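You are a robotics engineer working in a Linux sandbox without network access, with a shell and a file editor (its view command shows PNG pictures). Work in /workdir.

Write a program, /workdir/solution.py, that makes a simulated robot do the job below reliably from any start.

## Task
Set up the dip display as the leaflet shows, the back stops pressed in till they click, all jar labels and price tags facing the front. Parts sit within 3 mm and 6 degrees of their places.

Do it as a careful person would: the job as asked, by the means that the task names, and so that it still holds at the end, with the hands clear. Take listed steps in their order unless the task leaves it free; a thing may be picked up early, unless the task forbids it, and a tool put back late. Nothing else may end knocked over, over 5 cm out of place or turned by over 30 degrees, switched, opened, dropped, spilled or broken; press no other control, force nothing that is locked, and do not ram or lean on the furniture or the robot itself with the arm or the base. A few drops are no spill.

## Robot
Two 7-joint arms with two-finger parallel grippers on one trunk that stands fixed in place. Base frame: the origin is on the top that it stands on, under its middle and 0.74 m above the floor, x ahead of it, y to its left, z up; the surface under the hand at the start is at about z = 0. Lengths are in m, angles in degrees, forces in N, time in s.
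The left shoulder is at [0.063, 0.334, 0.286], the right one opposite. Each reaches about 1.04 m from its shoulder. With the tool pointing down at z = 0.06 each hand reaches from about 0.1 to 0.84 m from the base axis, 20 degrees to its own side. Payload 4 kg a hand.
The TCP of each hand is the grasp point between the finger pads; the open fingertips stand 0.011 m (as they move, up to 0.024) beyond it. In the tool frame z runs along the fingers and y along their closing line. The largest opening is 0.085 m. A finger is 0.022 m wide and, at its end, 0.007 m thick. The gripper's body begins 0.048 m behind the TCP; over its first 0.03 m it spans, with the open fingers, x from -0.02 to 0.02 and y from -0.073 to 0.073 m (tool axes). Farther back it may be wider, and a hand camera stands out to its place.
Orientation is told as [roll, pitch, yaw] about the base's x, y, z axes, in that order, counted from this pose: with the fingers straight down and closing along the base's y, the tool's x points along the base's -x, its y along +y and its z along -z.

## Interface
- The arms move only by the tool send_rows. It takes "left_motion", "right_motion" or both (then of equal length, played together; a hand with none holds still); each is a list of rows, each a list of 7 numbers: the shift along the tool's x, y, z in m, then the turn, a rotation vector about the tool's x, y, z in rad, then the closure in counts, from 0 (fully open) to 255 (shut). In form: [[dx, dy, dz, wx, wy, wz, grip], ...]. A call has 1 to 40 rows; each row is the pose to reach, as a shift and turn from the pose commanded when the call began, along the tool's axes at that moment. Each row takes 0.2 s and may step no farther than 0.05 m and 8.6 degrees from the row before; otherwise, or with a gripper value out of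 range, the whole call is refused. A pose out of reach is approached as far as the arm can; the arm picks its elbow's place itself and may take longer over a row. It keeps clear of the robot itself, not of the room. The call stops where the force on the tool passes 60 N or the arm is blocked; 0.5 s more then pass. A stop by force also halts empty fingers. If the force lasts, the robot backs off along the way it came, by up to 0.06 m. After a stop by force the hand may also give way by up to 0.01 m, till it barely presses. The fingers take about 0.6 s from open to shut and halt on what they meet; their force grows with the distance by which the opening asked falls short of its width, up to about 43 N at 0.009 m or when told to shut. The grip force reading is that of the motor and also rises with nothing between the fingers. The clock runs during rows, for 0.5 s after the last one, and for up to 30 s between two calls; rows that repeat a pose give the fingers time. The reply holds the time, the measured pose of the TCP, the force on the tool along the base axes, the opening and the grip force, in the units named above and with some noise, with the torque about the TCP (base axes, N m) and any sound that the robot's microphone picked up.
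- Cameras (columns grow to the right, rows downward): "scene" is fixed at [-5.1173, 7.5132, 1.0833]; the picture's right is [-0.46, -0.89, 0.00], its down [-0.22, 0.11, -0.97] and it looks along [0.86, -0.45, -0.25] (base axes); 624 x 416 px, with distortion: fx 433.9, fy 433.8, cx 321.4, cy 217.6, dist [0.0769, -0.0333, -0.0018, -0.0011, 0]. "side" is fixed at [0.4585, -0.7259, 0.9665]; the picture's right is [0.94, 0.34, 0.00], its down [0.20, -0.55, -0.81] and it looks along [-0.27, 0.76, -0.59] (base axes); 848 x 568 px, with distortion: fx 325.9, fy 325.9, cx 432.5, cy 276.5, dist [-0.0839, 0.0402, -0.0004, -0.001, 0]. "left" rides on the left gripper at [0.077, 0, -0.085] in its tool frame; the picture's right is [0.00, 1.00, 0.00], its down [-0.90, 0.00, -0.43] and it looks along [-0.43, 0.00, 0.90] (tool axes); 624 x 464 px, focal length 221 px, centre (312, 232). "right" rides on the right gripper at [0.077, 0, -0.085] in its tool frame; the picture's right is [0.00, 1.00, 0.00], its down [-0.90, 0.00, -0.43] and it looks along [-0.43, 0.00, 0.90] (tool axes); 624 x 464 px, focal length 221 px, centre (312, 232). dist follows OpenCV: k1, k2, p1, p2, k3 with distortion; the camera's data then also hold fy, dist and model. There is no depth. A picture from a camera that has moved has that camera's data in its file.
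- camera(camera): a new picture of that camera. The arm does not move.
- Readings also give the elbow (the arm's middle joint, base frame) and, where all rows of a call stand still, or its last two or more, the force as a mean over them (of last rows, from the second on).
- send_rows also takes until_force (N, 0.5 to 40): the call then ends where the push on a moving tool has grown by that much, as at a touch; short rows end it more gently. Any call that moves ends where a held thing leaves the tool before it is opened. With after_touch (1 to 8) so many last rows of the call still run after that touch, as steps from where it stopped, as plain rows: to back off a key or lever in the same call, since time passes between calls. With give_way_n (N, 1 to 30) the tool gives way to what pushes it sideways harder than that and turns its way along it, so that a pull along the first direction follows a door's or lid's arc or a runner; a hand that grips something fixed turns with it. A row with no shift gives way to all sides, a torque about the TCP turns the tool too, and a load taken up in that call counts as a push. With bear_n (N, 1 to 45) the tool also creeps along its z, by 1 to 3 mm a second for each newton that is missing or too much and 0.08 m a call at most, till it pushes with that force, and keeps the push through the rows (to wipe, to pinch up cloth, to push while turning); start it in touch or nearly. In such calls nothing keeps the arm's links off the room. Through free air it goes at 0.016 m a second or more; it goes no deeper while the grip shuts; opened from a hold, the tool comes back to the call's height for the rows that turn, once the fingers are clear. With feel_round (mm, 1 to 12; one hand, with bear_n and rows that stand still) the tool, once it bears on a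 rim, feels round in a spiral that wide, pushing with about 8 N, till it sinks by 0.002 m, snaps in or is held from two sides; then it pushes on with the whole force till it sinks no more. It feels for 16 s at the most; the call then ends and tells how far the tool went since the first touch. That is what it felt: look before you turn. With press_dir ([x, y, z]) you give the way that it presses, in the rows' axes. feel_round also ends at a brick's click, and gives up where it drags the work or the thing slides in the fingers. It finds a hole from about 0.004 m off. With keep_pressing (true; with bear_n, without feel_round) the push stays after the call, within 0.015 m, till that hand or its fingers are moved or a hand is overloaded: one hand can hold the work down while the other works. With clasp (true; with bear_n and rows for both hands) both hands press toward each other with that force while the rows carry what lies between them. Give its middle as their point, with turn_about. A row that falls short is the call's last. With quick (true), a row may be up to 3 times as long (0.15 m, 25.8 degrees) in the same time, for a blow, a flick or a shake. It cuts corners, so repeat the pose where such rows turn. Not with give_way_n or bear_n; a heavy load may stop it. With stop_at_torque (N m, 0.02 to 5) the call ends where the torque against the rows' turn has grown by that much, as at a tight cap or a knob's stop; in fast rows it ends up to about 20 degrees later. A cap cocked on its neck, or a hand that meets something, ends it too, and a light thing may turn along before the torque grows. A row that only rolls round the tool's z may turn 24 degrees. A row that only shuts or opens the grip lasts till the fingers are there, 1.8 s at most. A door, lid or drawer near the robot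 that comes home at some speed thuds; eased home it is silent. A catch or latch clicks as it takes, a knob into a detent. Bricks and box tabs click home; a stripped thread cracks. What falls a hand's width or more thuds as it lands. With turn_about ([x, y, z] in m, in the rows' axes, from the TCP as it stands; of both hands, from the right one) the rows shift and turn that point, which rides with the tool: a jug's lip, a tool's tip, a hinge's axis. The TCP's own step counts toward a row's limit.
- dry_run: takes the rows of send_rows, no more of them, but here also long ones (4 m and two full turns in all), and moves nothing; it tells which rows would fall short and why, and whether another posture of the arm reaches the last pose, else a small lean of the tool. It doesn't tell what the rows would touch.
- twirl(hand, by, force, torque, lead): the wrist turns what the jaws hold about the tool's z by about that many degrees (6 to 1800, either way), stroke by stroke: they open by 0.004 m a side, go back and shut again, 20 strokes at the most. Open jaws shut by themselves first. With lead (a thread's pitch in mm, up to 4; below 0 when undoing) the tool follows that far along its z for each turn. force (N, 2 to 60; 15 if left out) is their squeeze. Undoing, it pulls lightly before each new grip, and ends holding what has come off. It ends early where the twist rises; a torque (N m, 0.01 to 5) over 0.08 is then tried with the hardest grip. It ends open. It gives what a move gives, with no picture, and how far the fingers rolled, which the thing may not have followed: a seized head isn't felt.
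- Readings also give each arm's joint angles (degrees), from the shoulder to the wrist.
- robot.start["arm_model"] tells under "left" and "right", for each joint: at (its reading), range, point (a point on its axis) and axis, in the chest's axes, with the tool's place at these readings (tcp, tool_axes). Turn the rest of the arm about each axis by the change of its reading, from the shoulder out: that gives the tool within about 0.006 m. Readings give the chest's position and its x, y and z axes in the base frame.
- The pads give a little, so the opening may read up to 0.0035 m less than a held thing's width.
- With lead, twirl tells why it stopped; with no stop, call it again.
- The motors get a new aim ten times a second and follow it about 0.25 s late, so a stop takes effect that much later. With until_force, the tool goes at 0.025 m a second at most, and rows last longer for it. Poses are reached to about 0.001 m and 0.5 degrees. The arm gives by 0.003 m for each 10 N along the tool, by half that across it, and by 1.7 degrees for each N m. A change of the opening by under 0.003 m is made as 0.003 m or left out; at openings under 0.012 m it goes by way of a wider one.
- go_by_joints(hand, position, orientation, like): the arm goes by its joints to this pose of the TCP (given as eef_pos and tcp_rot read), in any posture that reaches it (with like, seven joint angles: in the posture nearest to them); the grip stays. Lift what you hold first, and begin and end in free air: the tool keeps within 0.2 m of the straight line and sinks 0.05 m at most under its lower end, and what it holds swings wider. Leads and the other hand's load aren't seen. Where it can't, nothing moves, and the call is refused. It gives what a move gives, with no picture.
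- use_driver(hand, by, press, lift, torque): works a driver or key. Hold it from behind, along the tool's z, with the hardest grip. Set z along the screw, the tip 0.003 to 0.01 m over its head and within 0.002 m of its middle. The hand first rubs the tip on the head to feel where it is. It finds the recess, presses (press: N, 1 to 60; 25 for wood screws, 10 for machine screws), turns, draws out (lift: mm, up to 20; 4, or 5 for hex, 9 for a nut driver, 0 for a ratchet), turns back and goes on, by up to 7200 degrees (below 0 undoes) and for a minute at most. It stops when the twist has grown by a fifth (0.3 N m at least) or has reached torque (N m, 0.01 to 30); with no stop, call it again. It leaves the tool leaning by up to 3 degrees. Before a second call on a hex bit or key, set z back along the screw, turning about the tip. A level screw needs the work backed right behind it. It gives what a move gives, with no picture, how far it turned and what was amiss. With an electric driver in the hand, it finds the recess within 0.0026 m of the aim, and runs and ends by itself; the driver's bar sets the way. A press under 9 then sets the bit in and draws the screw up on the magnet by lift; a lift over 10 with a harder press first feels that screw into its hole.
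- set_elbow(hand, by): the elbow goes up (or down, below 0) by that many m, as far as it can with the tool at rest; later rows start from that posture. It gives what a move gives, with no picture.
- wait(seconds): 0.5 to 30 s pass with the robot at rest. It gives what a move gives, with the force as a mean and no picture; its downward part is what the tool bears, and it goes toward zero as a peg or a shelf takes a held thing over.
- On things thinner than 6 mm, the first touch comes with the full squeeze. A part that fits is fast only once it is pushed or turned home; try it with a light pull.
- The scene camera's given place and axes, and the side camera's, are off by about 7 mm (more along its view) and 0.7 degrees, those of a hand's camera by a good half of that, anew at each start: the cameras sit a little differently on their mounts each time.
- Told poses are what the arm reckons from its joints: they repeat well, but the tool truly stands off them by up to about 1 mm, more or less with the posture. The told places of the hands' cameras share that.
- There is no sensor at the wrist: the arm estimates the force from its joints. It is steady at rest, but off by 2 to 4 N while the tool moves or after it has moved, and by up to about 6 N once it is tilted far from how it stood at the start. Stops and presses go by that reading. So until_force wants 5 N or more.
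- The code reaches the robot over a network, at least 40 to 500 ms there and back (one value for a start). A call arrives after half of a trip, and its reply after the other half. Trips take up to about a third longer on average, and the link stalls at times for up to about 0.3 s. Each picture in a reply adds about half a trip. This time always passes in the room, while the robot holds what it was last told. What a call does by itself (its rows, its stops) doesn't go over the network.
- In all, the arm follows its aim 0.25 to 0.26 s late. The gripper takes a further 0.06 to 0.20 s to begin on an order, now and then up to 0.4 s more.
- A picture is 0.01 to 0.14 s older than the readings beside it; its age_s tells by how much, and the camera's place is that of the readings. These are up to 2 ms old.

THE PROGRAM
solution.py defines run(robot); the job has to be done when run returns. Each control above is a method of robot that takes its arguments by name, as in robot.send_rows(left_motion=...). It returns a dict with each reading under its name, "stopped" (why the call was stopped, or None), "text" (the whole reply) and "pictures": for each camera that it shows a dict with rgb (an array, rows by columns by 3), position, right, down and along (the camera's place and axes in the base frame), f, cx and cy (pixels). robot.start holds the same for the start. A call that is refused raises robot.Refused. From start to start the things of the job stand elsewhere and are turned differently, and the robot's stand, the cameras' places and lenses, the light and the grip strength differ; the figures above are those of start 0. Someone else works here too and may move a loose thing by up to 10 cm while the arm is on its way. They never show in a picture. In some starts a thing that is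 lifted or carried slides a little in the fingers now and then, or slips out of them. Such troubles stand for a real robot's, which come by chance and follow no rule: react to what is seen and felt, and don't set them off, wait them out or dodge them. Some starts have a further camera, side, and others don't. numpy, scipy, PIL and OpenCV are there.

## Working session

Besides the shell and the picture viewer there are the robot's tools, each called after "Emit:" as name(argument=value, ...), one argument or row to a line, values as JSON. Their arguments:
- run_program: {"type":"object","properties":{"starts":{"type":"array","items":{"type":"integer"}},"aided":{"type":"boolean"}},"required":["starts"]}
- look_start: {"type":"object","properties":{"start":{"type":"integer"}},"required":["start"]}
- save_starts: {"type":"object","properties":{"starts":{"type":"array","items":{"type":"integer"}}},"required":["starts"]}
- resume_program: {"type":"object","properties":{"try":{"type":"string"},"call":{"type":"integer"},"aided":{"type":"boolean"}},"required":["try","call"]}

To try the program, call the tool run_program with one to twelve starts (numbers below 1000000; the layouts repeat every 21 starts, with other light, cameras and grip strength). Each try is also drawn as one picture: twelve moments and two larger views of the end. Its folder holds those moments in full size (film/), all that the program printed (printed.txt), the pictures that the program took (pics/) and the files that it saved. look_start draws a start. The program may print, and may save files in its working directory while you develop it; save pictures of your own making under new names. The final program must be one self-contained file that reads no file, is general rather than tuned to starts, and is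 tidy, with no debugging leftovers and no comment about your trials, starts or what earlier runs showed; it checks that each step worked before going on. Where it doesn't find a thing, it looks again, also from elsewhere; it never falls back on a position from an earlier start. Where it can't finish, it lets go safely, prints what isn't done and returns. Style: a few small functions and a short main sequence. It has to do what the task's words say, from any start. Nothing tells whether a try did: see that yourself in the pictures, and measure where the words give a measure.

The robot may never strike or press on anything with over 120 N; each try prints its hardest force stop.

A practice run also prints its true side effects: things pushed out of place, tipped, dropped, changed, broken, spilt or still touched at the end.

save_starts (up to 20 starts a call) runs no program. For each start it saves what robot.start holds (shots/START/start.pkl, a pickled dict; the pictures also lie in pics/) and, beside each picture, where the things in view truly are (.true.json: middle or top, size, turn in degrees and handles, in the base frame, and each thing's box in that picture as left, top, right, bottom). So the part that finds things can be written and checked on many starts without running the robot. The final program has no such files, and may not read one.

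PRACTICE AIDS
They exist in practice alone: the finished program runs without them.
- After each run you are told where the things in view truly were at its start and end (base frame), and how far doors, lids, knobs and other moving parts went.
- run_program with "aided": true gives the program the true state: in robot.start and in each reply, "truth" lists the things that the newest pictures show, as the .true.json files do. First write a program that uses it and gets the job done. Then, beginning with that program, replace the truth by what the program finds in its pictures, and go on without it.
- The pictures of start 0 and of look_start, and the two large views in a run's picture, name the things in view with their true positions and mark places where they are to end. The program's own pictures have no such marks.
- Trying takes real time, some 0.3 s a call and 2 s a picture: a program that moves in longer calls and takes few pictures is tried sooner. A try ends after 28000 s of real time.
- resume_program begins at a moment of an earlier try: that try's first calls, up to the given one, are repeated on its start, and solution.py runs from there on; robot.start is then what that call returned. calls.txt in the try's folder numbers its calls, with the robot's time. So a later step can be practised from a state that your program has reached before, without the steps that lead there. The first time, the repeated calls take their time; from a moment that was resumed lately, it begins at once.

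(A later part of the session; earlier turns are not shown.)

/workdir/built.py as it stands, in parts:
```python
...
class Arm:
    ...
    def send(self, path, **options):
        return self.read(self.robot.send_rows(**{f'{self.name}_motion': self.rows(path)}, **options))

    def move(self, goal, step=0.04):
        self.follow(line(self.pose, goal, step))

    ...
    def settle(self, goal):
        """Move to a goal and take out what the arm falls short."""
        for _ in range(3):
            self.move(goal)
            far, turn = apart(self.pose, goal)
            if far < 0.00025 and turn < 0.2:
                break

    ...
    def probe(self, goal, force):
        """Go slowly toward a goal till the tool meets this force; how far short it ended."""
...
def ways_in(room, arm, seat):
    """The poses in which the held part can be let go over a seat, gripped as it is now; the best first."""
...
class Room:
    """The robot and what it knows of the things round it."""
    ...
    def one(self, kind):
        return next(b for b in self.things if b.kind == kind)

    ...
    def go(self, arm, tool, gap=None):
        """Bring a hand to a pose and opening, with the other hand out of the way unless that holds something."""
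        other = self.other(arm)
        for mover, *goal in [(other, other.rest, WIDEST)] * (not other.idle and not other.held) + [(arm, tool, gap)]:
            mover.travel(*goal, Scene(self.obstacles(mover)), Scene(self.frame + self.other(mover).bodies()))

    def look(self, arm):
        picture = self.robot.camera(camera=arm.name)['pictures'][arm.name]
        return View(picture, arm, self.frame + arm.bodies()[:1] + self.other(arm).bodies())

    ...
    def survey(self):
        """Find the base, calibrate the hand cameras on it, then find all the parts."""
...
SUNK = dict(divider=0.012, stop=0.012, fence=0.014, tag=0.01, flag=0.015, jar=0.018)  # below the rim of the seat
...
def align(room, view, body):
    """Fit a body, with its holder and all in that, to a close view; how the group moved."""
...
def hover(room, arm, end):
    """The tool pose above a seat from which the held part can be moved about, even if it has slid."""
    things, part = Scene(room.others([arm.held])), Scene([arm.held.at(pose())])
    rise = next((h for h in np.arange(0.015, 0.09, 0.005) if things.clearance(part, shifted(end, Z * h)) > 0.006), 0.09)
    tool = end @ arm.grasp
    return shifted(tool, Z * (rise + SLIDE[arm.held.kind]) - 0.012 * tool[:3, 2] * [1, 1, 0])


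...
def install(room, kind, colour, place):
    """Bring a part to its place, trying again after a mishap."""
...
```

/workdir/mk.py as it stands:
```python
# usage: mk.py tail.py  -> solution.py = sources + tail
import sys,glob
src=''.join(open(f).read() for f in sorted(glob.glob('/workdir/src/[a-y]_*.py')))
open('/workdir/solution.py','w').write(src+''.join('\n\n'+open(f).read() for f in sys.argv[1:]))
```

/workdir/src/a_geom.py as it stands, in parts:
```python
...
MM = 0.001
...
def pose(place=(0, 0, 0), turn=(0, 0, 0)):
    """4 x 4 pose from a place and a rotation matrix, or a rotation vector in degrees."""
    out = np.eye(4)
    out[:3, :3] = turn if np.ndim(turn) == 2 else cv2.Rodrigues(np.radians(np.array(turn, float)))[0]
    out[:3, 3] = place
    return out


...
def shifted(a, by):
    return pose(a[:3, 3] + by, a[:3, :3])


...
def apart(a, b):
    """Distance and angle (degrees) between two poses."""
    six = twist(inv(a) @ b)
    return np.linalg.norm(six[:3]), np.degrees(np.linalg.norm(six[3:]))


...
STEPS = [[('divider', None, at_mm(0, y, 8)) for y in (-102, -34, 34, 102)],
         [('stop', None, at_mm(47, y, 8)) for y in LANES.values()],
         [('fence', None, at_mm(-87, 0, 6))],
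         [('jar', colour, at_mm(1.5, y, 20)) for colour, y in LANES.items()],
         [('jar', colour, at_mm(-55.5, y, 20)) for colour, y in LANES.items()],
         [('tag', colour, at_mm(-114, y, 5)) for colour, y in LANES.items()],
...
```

View /workdir/runs/020_start26/film.png

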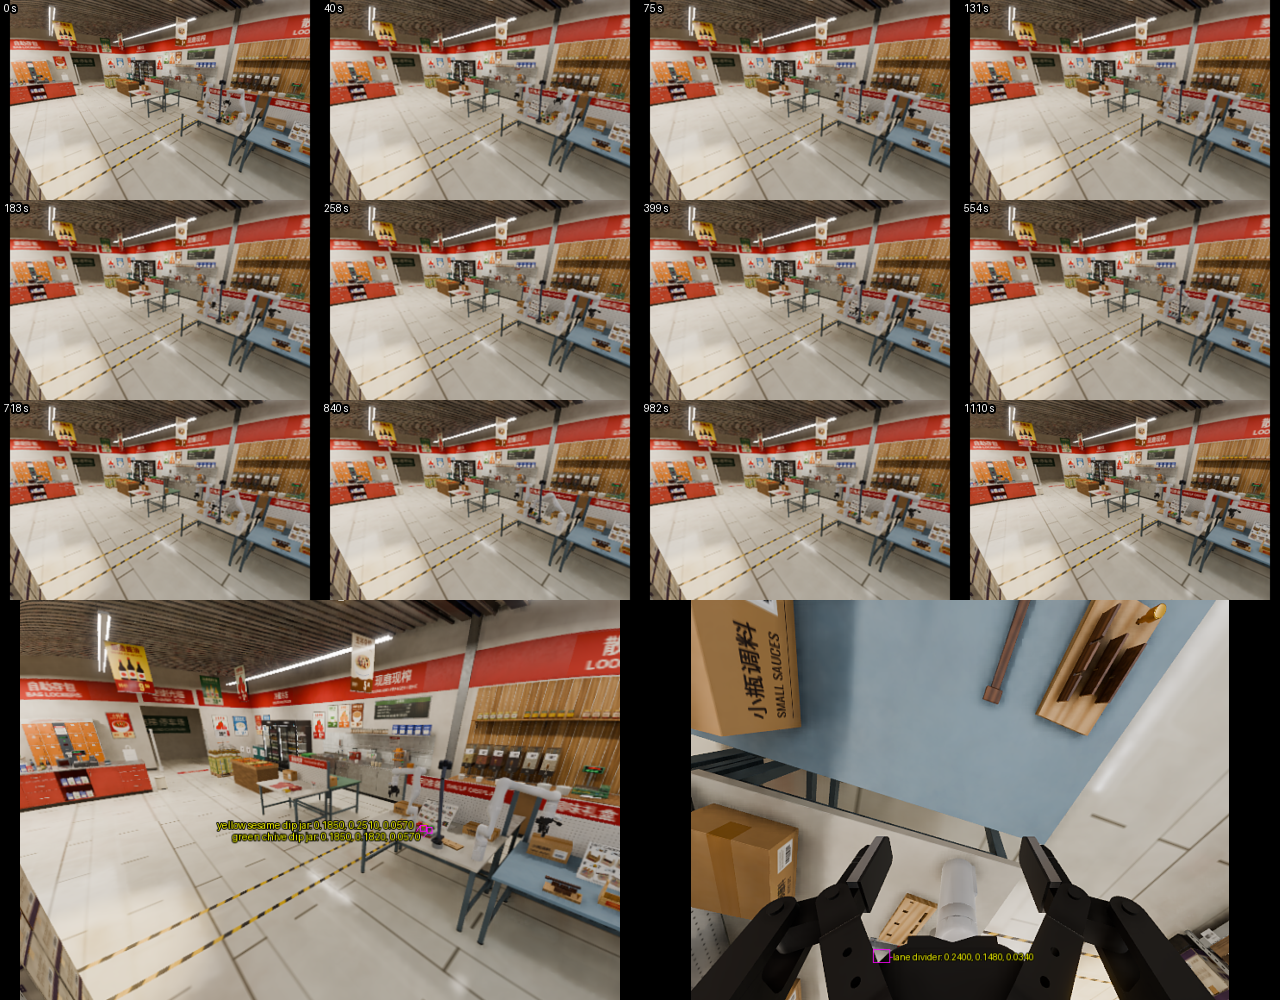

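```bash
cd /workdir && awk '/install .*tag/{f=1} f' runs/020_start22/log.txt | grep -v "^ *= align\|best_press" | cut -c1-230 | head -90; grep -n -B6 "slipped" runs/020_start22/log.txt | grep -v "!!" | cut -c1-200 | head -24
```

```text
> install #618 t=850 tag green [-114.  -68.    5.]/0.0
 = next_move green tag@[  87.6 -633.5    5.2]/8 [ 126.2 -318.     5.5]/-0.0 -> 14.1 green tag@[  87.6 -633.5    5.2]/8 right grasp(w9 [ 0.  0. 55.] lean1) [360. 240.   0.]/60.0 (51.8s)
 > pick #618 t=850 right green tag@[  87.6 -633.5    5.2]/8 grasp(w9 [ 0.  0. 55.] lean1)
  look #624 right (pick) green tag true-est [ 0.3  0.5 -0.2] yaw -0.5 tilt 0
  = measure green tag@[  87.7 -633.7    4.9]/8 -> green tag@[  87.2 -634.9    5.1]/8 (0.0s)
      #626 t=894 send_rows right 10 [  86.7 -633.7   59.8] F [1.4, 0.7, 0.5] gap 0.0191  
 > put #631 t=899 right [360. 240.   0.]/60.0
  = ways_in right [360. 240.   0.]/60.0 -> [[360. 240.   0.]/60.0] (0.0s)
      #632 dry right right hand would fall short: row 23, 24, 25, 26 (row 23: joint 6 at its end (1 is at the shoulder); short by 0.035 m and 1.0 degrees; another posture of the arm reaches the last pose)
      #633 dry right right hand would fall short: row 23, 24, 25, 26 (row 23: joint 6 at its end (1 is at the shoulder); short by 0.035 m and 1.0 degrees; another posture of the arm reaches the last pose)
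      #639 t=926 send_rows right 12 [359.1 240.1  82.3] F [0.4, -2.4, -1.5] gap 0.0089  
  = ways_in right [360. 240.   0.]/60.0 -> [[360. 240.   0.]/60.0] (0.0s)
      #644 t=931 send_rows right 15 [359.8 240.   59.6] F [-0.4, 0.5, -0.1] gap 0.0089 stopped in row 8 (right hand): touch 
  = lower right [[360. 240.   0.]/60.0] [0 0] [360. 240.   0.]/60.0 -> True (0.0s)
 = next_move green tag@[360. 240.   0.]/60 [ 126.2 -318.     5.5]/-0.0 -> 6.72 green tag@[360. 240.   0.]/60 left grasp(w56 [ 9.  0. 51.] lean24) [ 126.2 -318.     5.5]/-0.0 (4.1s)
 > pick #646 t=933 left green tag@[360. 240.   0.]/60 grasp(w56 [ 9.  0. 51.] lean24)
      #647 dry right right hand would fall short: row 1, 2 (row 1: joint 4, 6 at its end (1 is at the shoulder); short by 0.02 m and 0.0 degrees; another posture of the arm reaches the last pose)
      #648 dry right right hand would fall short: row 1, 2 (row 1: joint 4, 6 at its end (1 is at the shoulder); short by 0.019 m and 0.0 degrees; another posture of the arm reaches the last pose)
      #649 dry right right hand would fall short: row 1 (row 1: joint 4, 6 at its end (1 is at the shoulder); short by 0.02 m and 0.0 degrees; another posture of the arm reaches the last pose)
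  > swing #649 t=933 right [ 183.1 -668.2  340. ]/-70.0 0.085
      #652 t=950 go_by_joints right  [ 183.  -668.4  339.9] F [1.0, 0.2, -1.2] gap 0.0848  
  look #658 left (pick) green tag true-est [-1. -0.  0.] yaw 0.0 tilt 0
  = measure green tag@[359.2 239.2  -0.5]/60 -> green tag@[358.4 238.   -0.4]/60 (0.0s)
      #660 t=960 send_rows left 10 [363.9 246.3  50.3] F [-0.7, 0.8, 0.1] gap 0.0611  
 > put #665 t=965 left [ 126.2 -318.     5.5]/-0.0
  = ways_in left [ 126.2 -318.     5.5]/-0.0 -> [[ 126.2 -318.    12. ]/-0.0 [ 126.2 -318.     9.5]/-0.0 [ 126.2 -318.    12. ]/-0.0 [ 126.3 -318.    12. ]/-0.0 [ 126.1 -318.    12. ]/-0.0] (0.1s)
      #670 t=978 send_rows left 12 [ 139.8 -318.1   90.1] F [-0.9, -0.1, -0.3] gap 0.0561  
  look #671 left (put) green tag* true-est [ 0.5  0.1 -3.6] yaw 0.1 tilt 1
  = ways_in left [ 126.5 -319.2    4.7]/0.1 -> [[ 126.5 -319.3   11.2]/0.1 [ 126.5 -319.3    8.7]/0.1 [ 126.5 -319.3   11.2]/0.1 [ 126.6 -319.3   11.2]/0.1 [ 126.4 -319.3   11.3]/0.1] (0.1s)
      #676 t=983 send_rows left 15 [ 134.7 -319.1   67.3] F [-1.2, 5.4, 8.0] gap 0.0561  
  = lower left [[ 126.5 -319.3   11.2]/0.1 [ 126.5 -319.3    8.7]/0.1 [ 126.5 -319.3   11.2]/0.1 [ 126.6 -319.3   11.2]/0.1 [ 126.4 -319.3   11.3]/0.1] [0 0] [ 126.5 -319.2    4.7]/0.1 -> False (0.0s)
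      #683 t=988 send_rows left 15 [ 137.3 -319.9   68.8] F [-1.0, 1.6, 10.0] gap 0.0561  
  = lower left [[ 126.5 -319.3   11.2]/0.1 [ 126.5 -319.3    8.7]/0.1 [ 126.5 -319.3   11.2]/0.1 [ 126.6 -319.3   11.2]/0.1 [ 126.4 -319.3   11.3]/0.1] [1 0] [ 126.5 -319.2    4.7]/0.1 -> False (0.0s)
      #686 dry left left hand would fall short: row 2, 3 (row 2: the arm would meet the robot's body; short by 0.005 m and 0.0 degrees; no clear posture reaches the last pose from here; it does with the tool turned by [-14.0, 0.0,
      #687 dry left left hand would fall short: row 2, 3 (row 2: the arm would meet the robot's body; short by 0.007 m and 0.0 degrees; no clear posture reaches the last pose from here; it does with the tool turned by [-14.0, 0.0,
      #688 dry left left hand would fall short: row 2, 3 (row 2: the arm would meet the robot's body; short by 0.003 m and 0.0 degrees; no clear posture reaches the last pose from here; it does with the tool turned by [-14.0, 0.0,
      #689 dry left left hand would fall short: row 2, 3 (row 2: the arm would meet the robot's body; short by 0.005 m and 0.0 degrees; no clear posture reaches the last pose from here; it does with the tool turned by [-14.0, 0.0,
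      #694 t=994 send_rows left 15 [ 136.4 -318.9   66.7] F [-0.2, 6.7, 7.4] gap 0.0561  
  = lower left [[ 126.5 -319.3   11.2]/0.1 [ 126.5 -319.3    8.7]/0.1 [ 126.5 -319.3   11.2]/0.1 [ 126.6 -319.3   11.2]/0.1 [ 126.4 -319.3   11.3]/0.1] [-1 0] [ 126.5 -319.2    4.7]/0.1 -> False (0.0s)
  > gauge #697 t=997 left
   look #701 right (peek) green tag true-est [ 0.5 -0.2 -3.5] yaw -0.3 tilt 0
   = hanging left -> [ 151.5 -319.3    5.8]/0.2 (1.1s)
  !! ways_in: Trouble the green tag has swung too far in the fingers
 !! put: Trouble the green tag has swung too far in the fingers
 > put #701 t=1001 left [360. 240.   0.]/60.0
  = ways_in left [360. 240.   0.]/60.0 -> [[360. 240.   0.]/60.0] (0.0s)
      #705 dry left left hand would fall short: row 1, 2, 3, 4, 5, 6 (row 1: the arm would meet the other arm; short by 0.21 m and 0.0 degrees; another posture of the arm reaches the last pose)
      #710 t=1021 send_rows left 12 [368.  253.7 110.4] F [-0.5, 0.5, -0.9] gap 0.0561  
  = ways_in left [360. 240.   0.]/60.0 -> [[360. 240.   0.]/60.0] (0.0s)
      #715 t=1026 send_rows left 15 [363.7 247.   71.3] F [-0.5, 0.3, -1.2] gap 0.0561  
  = lower left [[360. 240.   0.]/60.0] [0 0] [360. 240.   0.]/60.0 -> True (0.0s)
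the green tag has swung too far in the fingers
 = next_move green tag@[360. 240.   0.]/60 [ 126.5 -319.2    4.7]/0.1 -> 23 green tag@[360. 240.   0.]/60 left grasp(w56 [10.  0. 49.] lean34) [ 126.5 -319.2    4.7]/0.1 (54.3s)
 > pick #717 t=1029 left green tag@[360. 240.   0.]/60 grasp(w56 [10.  0. 49.] lean34)
  look #723 left (pick) green tag true-est [ 13.  22. -16.] yaw 7.0 tilt 90
  = measure green tag@[362.  239.2  -0. ]/60 -> None (0.0s)
 !! pick: Lost the green tag is not where it was
the green tag is not where it was
      #724 t=1070 set_elbow left 0.01650159480621205 [376.8 270.5  86.6] F [-1.1, -0.3, -3.9] gap 0.0607  
 look #730 left (peek) 
 look #734 left (peek) 
> install #734 t=1080 tag yellow [-114.    0.    5.]/0.0
 = next_move yellow tag@[  77.7 -559.3    4.8]/8 [ 126.5 -251.2    5.1]/0.1 -> 10.9 yellow tag@[  77.7 -559.3    4.8]/8 right grasp(w9 [ 0. -3. 54.] lean9) [360. 240.   0.]/60.0 (47.5s)
 > pick #734 t=1080 right yellow tag@[  77.7 -559.3    4.8]/8 grasp(w9 [ 0. -3. 54.] lean9)
  look #743 right (pick) yellow tag true-est [0.3 1.3 0.2] yaw -0.6 tilt 0
  = measure yellow tag@[  77.8 -560.9    6.5]/7 -> yellow tag@[  78.1 -562.2    8.5]/7 (0.0s)
      #745 t=1128 send_rows right 10 [  78.5 -563.8   61. ] F [-0.8, 0.9, -2.3] gap 0.0188  
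 > put #750 t=1134 right [360. 240.   0.]/60.0
  = ways_in right [360. 240.   0.]/60.0 -> [[360. 240.   0.]/60.0] (0.0s)
      #751 dry right right hand would fall short: row 23, 24, 25 (row 23: joint 6 at its end (1 is at the shoulder); short by 0.047 m and 2.0 degrees; another posture of the arm reaches the last pose)
      #752 dry right right hand would fall short: row 23, 24, 25, 26 (row 23: joint 6 at its end (1 is at the shoulder); short by 0.058 m and 2.0 degrees; another posture of the arm reaches the last pose)
      #758 t=1157 send_rows right 12 [363.6 237.7  81.6] F [1.2, 1.4, -0.1] gap 0.0089  
  = ways_in right [360. 240.   0.]/60.0 -> [[360. 240.   0.]/60.0] (0.0s)
      #763 t=1162 send_rows right 15 [362.5 239.1  64.9] F [0.5, 0.2, 1.0] gap 0.0089 stopped in row 7 (right hand): touch 
  = lower right [[360. 240.   0.]/60.0] [0 0] [360. 240.   0.]/60.0 -> False (0.0s)
      #769 t=1168 send_rows right 15 [362.3 240.   65. ] F [0.3, 1.5, -0.3] gap 0.0089 stopped in row 5 (right hand): touch 
  = lower right [[360. 240.   0.]/60.0] [1 0] [360. 240.   0.]/60.0 -> False (0.0s)
      #775 t=1173 send_rows right 15 [362.3 238.   64.7] F [1.8, 1.7, -0.1] gap 0.0089 stopped in row 5 (right hand): touch 
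  = lower right [[360. 240.   0.]/60.0] [-1 0] [360. 240.   0.]/60.0 -> False (0.0s)
  > gauge #777 t=1175 right
   look #781 left (peek) yellow tag true-est [-2.   1.1 -0.8] yaw 0.3 tilt 0
   = hanging right -> [357.9 240.7  29.4]/59.7 (1.1s)
  = ways_in right [360. 240.   0.]/60.0 -> [[360. 240.   0.]/60.0] (0.0s)
      #786 t=1186 send_rows right 15 [367.  236.5  56.2] F [1.1, 1.0, -1.0] gap 0.0092 stopped in row 9 (right hand): touch 
  = lower right [[360. 240.   0.]/60.0] [0 0] [360. 240.   0.]/60.0 -> True (0.0s)
 = next_move yellow tag@[360. 240.   0.]/60 [ 126.5 -251.2    5.1]/0.1 -> 2.33 yellow tag@[360. 240.   0.]/60 left grasp(w56 [ 4.  0. 50.] lean14) [ 126.5 -251.2    5.1]/0.1 (2.8s)
 > pick #788 t=1189 left yellow tag@[360. 240.   0.]/60 grasp(w56 [ 4.  0. 50.] lean14)
      #789 t=1193 set_elbow right 0.015248703252755291 [373.6 231.9 100.2] F [1.2, 1.3, -0.5] gap 0.0188  
      #790 dry right right hand would fall short: row 1 (row 1: joint 4, 6 at its end (1 is at the shoulder); short by 0.011 m and 0.0 degrees; another posture of the arm reaches the last pose)
  > swing #790 t=1193 right [ 183.1 -668.2  340. ]/-70.0 0.085
257- > pick #450 t=597 right red jar@[ 284.5 -545.2   -0. ]/-42 grasp(w46 [ 2.  2. 82.] lean10)
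258-  look #455 right (pick) red jar true-est [0.5 0.2 0. ] yaw 2.0 tilt 0
259-  = align red jar@[ 284.5 -545.2   -0. ]/-42 -> [-0.3 -0.7 -1.3]/0.0 (0.0s)
260-  = measure red jar@[ 284.3 -545.9   -1.3]/-42 -> red jar@[ 284.3 -545.9   -1.3]/-42 (0.0s)
261-      #457 t=608 send_rows right 10 [ 287.4 -545.7   80.9] F [1.9, 1.2, 0.9] gap 0.0564  
262-      #462 t=614 send_rows right  [ 286.9 -546.1  106. ] F [1.1, 2.1, -1.7] gap 0.0337 stopped in row 4 (right hand): the held thing left the tool; the commanded pose is now the measured one 
264:the red jar has slipped out of the fingers
--
311-  = align yellow jar@[ 268.2 -642.5   -0. ]/16 -> [ 0.6  0.1 -0.6]/0.0 (0.0s)
312-  = measure yellow jar@[ 268.7 -642.3   -0.6]/16 -> yellow jar@[ 268.7 -642.3   -0.6]/16 (0.0s)
313-      #562 t=777 send_rows right 10 [ 273.  -638.5   81.9] F [1.1, 0.1, -1.2] gap 0.0564  
314- > put #567 t=783 right [ 184.5 -250.8   19.9]/-0.1
315-  = ways_in right [ 184.5 -250.8   19.9]/-0.1 -> [[ 184.5 -250.8   19.9]/-0.1] (0.0s)
316-      #569 t=784 send_rows right  [ 272.2 -638.   205.2] F [1.3, -0.1, -2.0] gap 0.0 stopped in row 3 (right hand): the held thing left the tool; the commanded pose is now the measured one 
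318:the yellow jar has slipped out of the fingers
```

```bash
cd /workdir && awk '/install .*tag/{f=1} /install .*flag/{f=0} f' runs/020_start26/log.txt | grep -v "^ *= align\|best_press\|ways_in" | cut -c1-230 | head -50; grep -n -B8 -A3 "did not get" runs/020_start26/log.txt | cut -c1-220 | head -24
```

```text
> install #605 t=793 tag red [-114.   68.    5.]/0.0
 = next_move red tag@[127.4  46.4   6.2]/-10 [125.5 318.1   4.1]/0.1 -> 6.68 red tag@[127.4  46.4   6.2]/-10 right grasp(w56 [ 9. -1. 55.] lean24) [125.5 318.1   4.1]/0.1 (4.3s)
 > pick #605 t=793 right red tag@[127.4  46.4   6.2]/-10 grasp(w56 [ 9. -1. 55.] lean24)
  look #610 right (pick) red tag true-est [-1.5  0.6 -1.2] yaw -0.1 tilt 0
  = measure red tag@[126.5  47.1   4.7]/-10 -> red tag@[125.8  46.6   3.8]/-10 (0.0s)
      #612 t=804 send_rows right 10 [134.8  44.9  59.6] F [-0.1, -1.3, 0.3] gap 0.0611  
 > put #617 t=810 right [125.5 318.1   4.1]/0.1
      #618 t=811 set_elbow right 0.01770017060939133 [135.6  44.5  83.4] F [0.3, -1.1, -0.2] gap 0.0564  
      #622 t=820 send_rows right 12 [139.6 317.5  91.3] F [0.3, -0.6, 0.2] gap 0.0564  
  look #623 right (put) red tag* true-est [-0.2 -0.2  0.7] yaw -0.7 tilt 0
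      #628 t=825 send_rows right 15 [134.9 317.5  62.6] F [2.5, -2.1, -0.9] gap 0.0564  
  = lower right [[125.1 318.2   6.9]/-0.1 [125.1 318.2   9.4]/-0.1 [125.  318.2   9.4]/-0.1 [125.  318.2   9.4]/-0.1 [125.1 318.2   2.9]/-0.1] [0 0] [125.1 318.2   2.9]/-0.1 -> True (0.0s)
 > press #630 t=828 red tag@[125.1 318.2   2.9]/-0
      #631 dry right right hand would fall short: row 6 (row 6: the arm would meet the robot's body; short by 0.033 m and 0.0 degrees; no clear posture reaches the last pose from here; it does with the tool turned by [14.0, 1.0, -
      #632 dry right right hand would fall short: row 6 (row 6: the arm would meet the robot's body; short by 0.004 m and 0.0 degrees; no clear posture reaches the last pose from here; it does with the tool turned by [14.0, 1.0, -
      #633 dry right right hand would fall short: row 9, 10, 11 (row 9: the arm would meet the robot's body; short by 0.026 m and 2.0 degrees; no clear posture reaches the last pose from here; it does with the tool turned by [14.0
      #634 dry right right hand would fall short: row 3, 9, 11 (row 3: joint 4 at its end (1 is at the shoulder); short by 0.01 m and 1.0 degrees; no clear posture reaches the last pose from here; it does with the tool turned by [
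  look #640 right (press) red tag true-est [ 0.9 -0.2  2.1] yaw 0.1 tilt 0; green jar true-est [2.7 0.1 2.1] yaw -0.9 tilt 0; yellow jar true-est [2.5 1.1 2.2] yaw 1.1 tilt 0
      #644 t=843 send_rows right 10 [131.8 291.3  70.6] F [0.3, -0.8, 0.9] gap 0.0 stopped in row 6 (right hand): touch 
 = press  -> 0.000419 (2.9s)
> install #646 t=845 tag yellow [-114.    0.    5.]/0.0
 = next_move yellow tag@[113.2 -26.7   4.3]/-10 [125.8 249.8   3.5]/0.1 -> 3.93 yellow tag@[113.2 -26.7   4.3]/-10 right grasp(w56 [ 4.  0. 52.] lean9) [125.8 249.8   3.5]/0.1 (4.3s)
 > pick #646 t=845 right yellow tag@[113.2 -26.7   4.3]/-10 grasp(w56 [ 4.  0. 52.] lean9)
  look #652 right (pick) yellow tag true-est [ 0.7 -0.2  0.7] yaw 0.2 tilt 0
  = measure yellow tag@[114.1 -27.    4.4]/-10 -> yellow tag@[114.5 -27.7   2.5]/-10 (0.0s)
      #654 t=858 send_rows right 10 [118.  -27.5  56.5] F [2.1, 0.1, -0.9] gap 0.0608  
 > put #659 t=863 right [125.8 249.8   3.5]/0.1
      #663 t=876 send_rows right 12 [131.4 250.   88.8] F [-0.4, -1.4, -0.1] gap 0.0561  
  look #664 right (put) yellow tag* true-est [-0.3  0.1  1. ] yaw -0.0 tilt 0
      #669 t=881 send_rows right 15 [130.1 249.5  61.3] F [0.6, -0.6, -0.6] gap 0.0561  
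  = lower right [[125.5 249.4   9.9]/0.2 [125.4 249.4   9.9]/0.2 [125.3 249.4   9.9]/0.2 [125.4 249.3   7.4]/0.2 [125.5 249.4   9.9]/0.2] [0 0] [125.4 249.3   3.4]/0.2 -> True (0.0s)
 > press #671 t=884 yellow tag@[125.4 249.3   3.4]/0
  look #677 right (press) yellow tag true-est [0.5 0.6 1.6] yaw -0.2 tilt 0
      #681 t=894 send_rows right 10 [122.4 225.7  70.6] F [-1.0, -0.6, 0.5] gap 0.0 stopped in row 6 (right hand): touch 
 = press  -> -0.000764 (0.6s)
> install #683 t=896 tag green [-114.  -68.    5.]/0.0
 = next_move green tag@[ 101.2 -100.9    4.4]/-10 [125.8 181.6   4. ]/0.1 -> 5.85 green tag@[ 101.2 -100.9    4.4]/-10 right grasp(w56 [-3.  0. 52.] lean11) [125.8 181.6   4. ]/0.1 (6.5s)
 > pick #683 t=896 right green tag@[ 101.2 -100.9    4.4]/-10 grasp(w56 [-3.  0. 52.] lean11)
      #684 dry right right hand would fall short: row 1 (row 1: the arm would meet the other arm; short by 0.062 m and 0.0 degrees; another posture of the arm reaches the last pose)
  look #691 right (pick) green tag true-est [-0.2 -0.1  0.6] yaw -0.1 tilt 0
  = measure green tag@[  98.9 -100.8    5.5]/-10 -> green tag@[ 100.1 -101.     3.9]/-10 (0.0s)
      #693 t=917 send_rows right 10 [  94.7 -100.2   57.4] F [0.2, -0.4, 0.3] gap 0.0617  
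 > put #698 t=922 right [125.8 181.6   4. ]/0.1
      #702 t=932 send_rows right 12 [121.5 182.1  89.2] F [0.3, 0.1, -0.6] gap 0.0561  
  look #703 right (put) green tag* true-est [ 2.6  0.1 -0. ] yaw -0.0 tilt 0
      #708 t=937 send_rows right 15 [122.4 182.3  67.1] F [-0.5, -3.6, 8.9] gap 0.0561  
  = lower right [[125.5 182.2  10.1]/-0.0 [125.5 182.2  10.1]/-0.0 [125.4 182.2  10.1]/-0.0 [125.3 182.2  10.1]/-0.0 [126.1 182.2   7.6]/-0.0] [0 0] [125.4 182.2   3.6]/-0.0 -> False (0.0s)
      #715 t=942 send_rows right 15 [123.9 182.6  66.9] F [1.6, -1.3, 9.4] gap 0.0561  
  = lower right [[125.5 182.2  10.1]/-0.0 [125.5 182.2  10.1]/-0.0 [125.4 182.2  10.1]/-0.0 [125.3 182.2  10.1]/-0.0 [126.1 182.2   7.6]/-0.0] [1 0] [125.4 182.2   3.6]/-0.0 -> False (0.0s)
      #722 t=947 send_rows right 15 [121.3 182.1  63. ] F [0.2, -0.9, -0.4] gap 0.0561  
285-  = align base@[240.9 250.5   0.6]/-0 -> [-1.1 -0.5 -1.3]/0.1 (0.3s)
286-  = ways_in right [183.8 318.3  18.4]/0.1 -> [[183.8 318.3  18.4]/0.1] (0.0s)
287-      #500 dry right right hand would fall short: row 2, 3 (row 2: the arm would meet the other arm; short by 0.123 m and 0.0 degrees; another posture of the arm reaches the last pose)
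288-  = lower right [[183.8 318.3  18.4]/0.1] [0 0] [183.8 318.3  18.4]/0.1 -> False (0.0s)
289-      #501 dry right right hand would fall short: row 2, 3 (row 2: the arm would meet the other arm; short by 0.119 m and 0.0 degrees; another posture of the arm reaches the last pose)
290-  = lower right [[183.8 318.3  18.4]/0.1] [1 0] [183.8 318.3  18.4]/0.1 -> False (0.0s)
291-      #502 dry right right hand would fall short: row 2, 3 (row 2: the arm would meet the other arm; short by 0.126 m and 0.0 degrees; another posture of the arm reaches the last pose)
292-  = lower right [[183.8 318.3  18.4]/0.1] [-1 0] [183.8 318.3  18.4]/0.1 -> False (0.0s)
293: !! put: Trouble the right hand did not get through: out of reach
294- > put #503 t=663 right [ 388.  -137.5   -0. ]/35.2
295-  = ways_in right [ 388.  -137.5   -0. ]/35.2 -> [[ 388.  -137.5   -0. ]/35.2] (0.0s)
296-      #506 t=671 send_rows right 12 [ 388.1 -136.8  109.9] F [0.6, -0.3, -3.3] gap 0.0453  
297-  = ways_in right [ 388.  -137.5   -0. ]/35.2 -> [[ 388.  -137.5   -0. ]/35.2] (0.0s)
298-      #511 t=676 send_rows right 15 [ 388.  -137.3   80.7] F [0.7, -0.3, -2.5] gap 0.0453 stopped in row 8 (right hand): touch 
299-  = lower right [[ 388.  -137.5   -0. ]/35.2] [0 0] [ 388.  -137.5   -0. ]/35.2 -> True (0.0s)
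300:the right hand did not get through: out of reach
301- = face red jar@[ 388.  -137.5   -0. ]/35 8 -> True (0.0s)
302- = next_move red jar@[ 388.  -137.5   -0. ]/35 [183.8 318.3  18.4]/0.1 -> 0.637 red jar@[ 388.  -137.5   -0. ]/35 right grasp(w46 [ 0.  0. 83.] lean0) [183.8 318.3  18.4]/0.1 (0.5s)
303- > pick #513 t=678 right red jar@[ 388.  -137.5   -0. ]/35 grasp(w46 [ 0.  0. 83.] lean0)
```

```bash
cd /workdir && grep -l "feel_round\|give_way\|bear_n" runs/*/calls.txt runs/*/texts.txt runs/*/printed.txt *.py 2>/dev/null | head; head -5 runs/020_start22/calls.txt | cut -c1-200; for r in runs/01[5-8]* runs/020*; do echo -n "$r: "; grep -h "= lower\|> put\|> gauge" $r/log.txt | awk '/> put/{printf " "} /True/{printf "o"} /False/{printf "x"} /gauge/{printf "G"}'; echo; done
```

```text
1 0.2 s dry_run
2 4.0 s send_rows
3 4.9 s send_rows
4 5.3 s dry_run
5 6.5 s send_rows
runs/015_start26: 
runs/016_start21:         
runs/016_start22:        G        
runs/016_start23:      G  G      
runs/016_start28:         G 
runs/017_start21:        G         G  G   G GGG GGG
runs/017_start22:                        
runs/017_start24:  G   G            G     G
runs/017_start25:                   
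runs/017_start27:                   G   G
runs/017_start28:                    
runs/018_start22:                       
runs/018_start26:          
runs/018_start45:                   
runs/020_start22:  o o o o o o o o o o o o  o o xxxG o xxxGo o o o xo
runs/020_start26:  o o o o o o o o o o o xxx o o o o o o xxo xxxGogrep: runs/015_start26/log.txt: No such file or directory
```

```bash
cd /workdir && cat > tail_feel.py <<'EOF'
_put=put
def put(room, arm, seat):
    part=arm.held; holder=room.one('base')
    room.go(arm, hover(room, arm, ways_in(room, arm, seat)[0]))
    seat = align(room, room.look(arm), holder) @ seat
    end=ways_in(room, arm, seat)[0]; lifted=apart(end,seat)[0]
    tool0=end@arm.grasp; top=shifted(tool0,Z*(SUNK[part.kind]-lifted+0.005))
    for aside in [(0,0),(1,0),(-1,0),(0,1.5),(0,-1.5),(2.5,0),(-2.5,0),(0,3),(0,-3),(2.5,2.5),(-2.5,-2.5)]:
        d=seat[:3,:3]@np.r_[aside,0]*MM
        arm.settle(shifted(top,d)); t0=_S.t
        arm.probe(shifted(tool0,d+Z*0.002),8)
        z1=arm.pose[2,3]-tool0[2,3]; f1=arm.force; p1=(arm.pose-tool0)[:3,3]
        txt=''
        if z1>SUNK[part.kind]-lifted-0.005:
            r=arm.send([arm.pose]*3,bear_n=9,feel_round=5,press_dir=(arm.pose[:3,:3].T@-Z).tolist())
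            txt=r['stopped'] or ''; txt+=' || '+' '.join(l for l in r['text'].split('\n') if 'fel' in l or 'feel' in l or 'touch' in l)
        print('@@',part.kind,aside,'probe',(p1/MM).round(1),f1,'-> end',((arm.pose-tool0)[:3,3]/MM).round(1),arm.force,'t %.0f'%(_S.t-t0),txt[:260])
        arm.move(shifted(arm.pose,Z*(top[2,3]-arm.pose[2,3])),0.007)
        room.look(arm)
    _put(room,arm,seat)
def run(robot):
    room=Room(robot); room.survey()
    for seat in (STEPS[0][1],STEPS[1][1],STEPS[2][0],STEPS[5][1],STEPS[6][0]):
        try: install(room,*seat)
        except Trouble as why: print(why)
EOF
python mk.py tail_feel.py tail_log.py
```

```text
(no output)
```

Emit:
run_program(
  starts=[45],
  aided=true,
)

```text
start 45: the program ran to its end; ended at 1048 s after 713 calls; force stops 0; side effects: none; picture: runs/021_start45/film.png
truly, at the start (base frame, m): lane divider middle [0.187, 0.523, 0.034], turned -91.0 degrees; lane divider middle [0.186, 0.487, 0.034], turned -91.0 degrees; lane divider middle [0.186, 0.451, 0.034], turned -91.0 degrees; lane divider middle [0.185, 0.415, 0.034], turned -91.0 degrees; front fence middle [0.188, 0.559, 0.023], turned -1.0 degrees; red price tag middle [0.14, -0.054, 0.026], turned -83.0 degrees; red bean curd jar middle [0.335, -0.095, 0.037], turned -130.0 degrees; red bean curd jar middle [0.492, -0.192, 0.037], turned -49.0 degrees; yellow price tag middle [0.149, -0.128, 0.026], turned -83.0 degrees; yellow sesame dip jar middle [0.339, -0.229, 0.037], turned -32.0 degrees; yellow sesame dip jar middle [0.42, -0.01, 0.037], turned -105.0 degrees; green price tag middle [0.158, -0.203, 0.026], turned -83.0 degrees; green chive dip jar middle [0.326, -0.008, 0.037], turned -33.0 degrees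; green chive dip jar middle [0.42, -0.095, 0.037], turned -130.0 degrees; offer flag middle [0.229, -0.246, 0.083], turned 7.0 degrees; back stop middle [0.205, -0.046, 0.037], turned -83.0 degrees
truly, at the end (base frame, m): lane divider middle [0.29, 0.166, 0.034], turned -90.0 degrees; lane divider middle [0.186, 0.487, 0.034], turned -91.0 degrees; lane divider middle [0.186, 0.451, 0.034], turned -91.0 degrees; lane divider middle [0.185, 0.415, 0.034], turned -91.0 degrees; front fence middle [0.203, 0.2, 0.023], turned -90.0 degrees; red price tag middle [0.14, -0.053, 0.026], turned -83.0 degrees; red bean curd jar middle [0.335, -0.095, 0.037], turned -130.0 degrees; red bean curd jar middle [0.492, -0.192, 0.037], turned -49.0 degrees; yellow price tag middle [0.176, 0.2, 0.026], turned -90.0 degrees; yellow sesame dip jar middle [0.339, -0.229, 0.037], turned -32.0 degrees; yellow sesame dip jar middle [0.42, -0.01, 0.037], turned -105.0 degrees; green price tag middle [0.158, -0.202, 0.026], turned -83.0 degrees; green chive dip jar middle [0.326, -0.008, 0.037], turned -33.0 degrees; green chive dip jar middle [0.42, -0.095, 0.037], turned -130.0 degrees; offer flag middle [0.367, 0.2, 0.084], turned 90.0 degrees; back stop middle [0.337, 0.2, 0.039], turned -90.0 degrees
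END t=1048 cpu=39 calls=713
```

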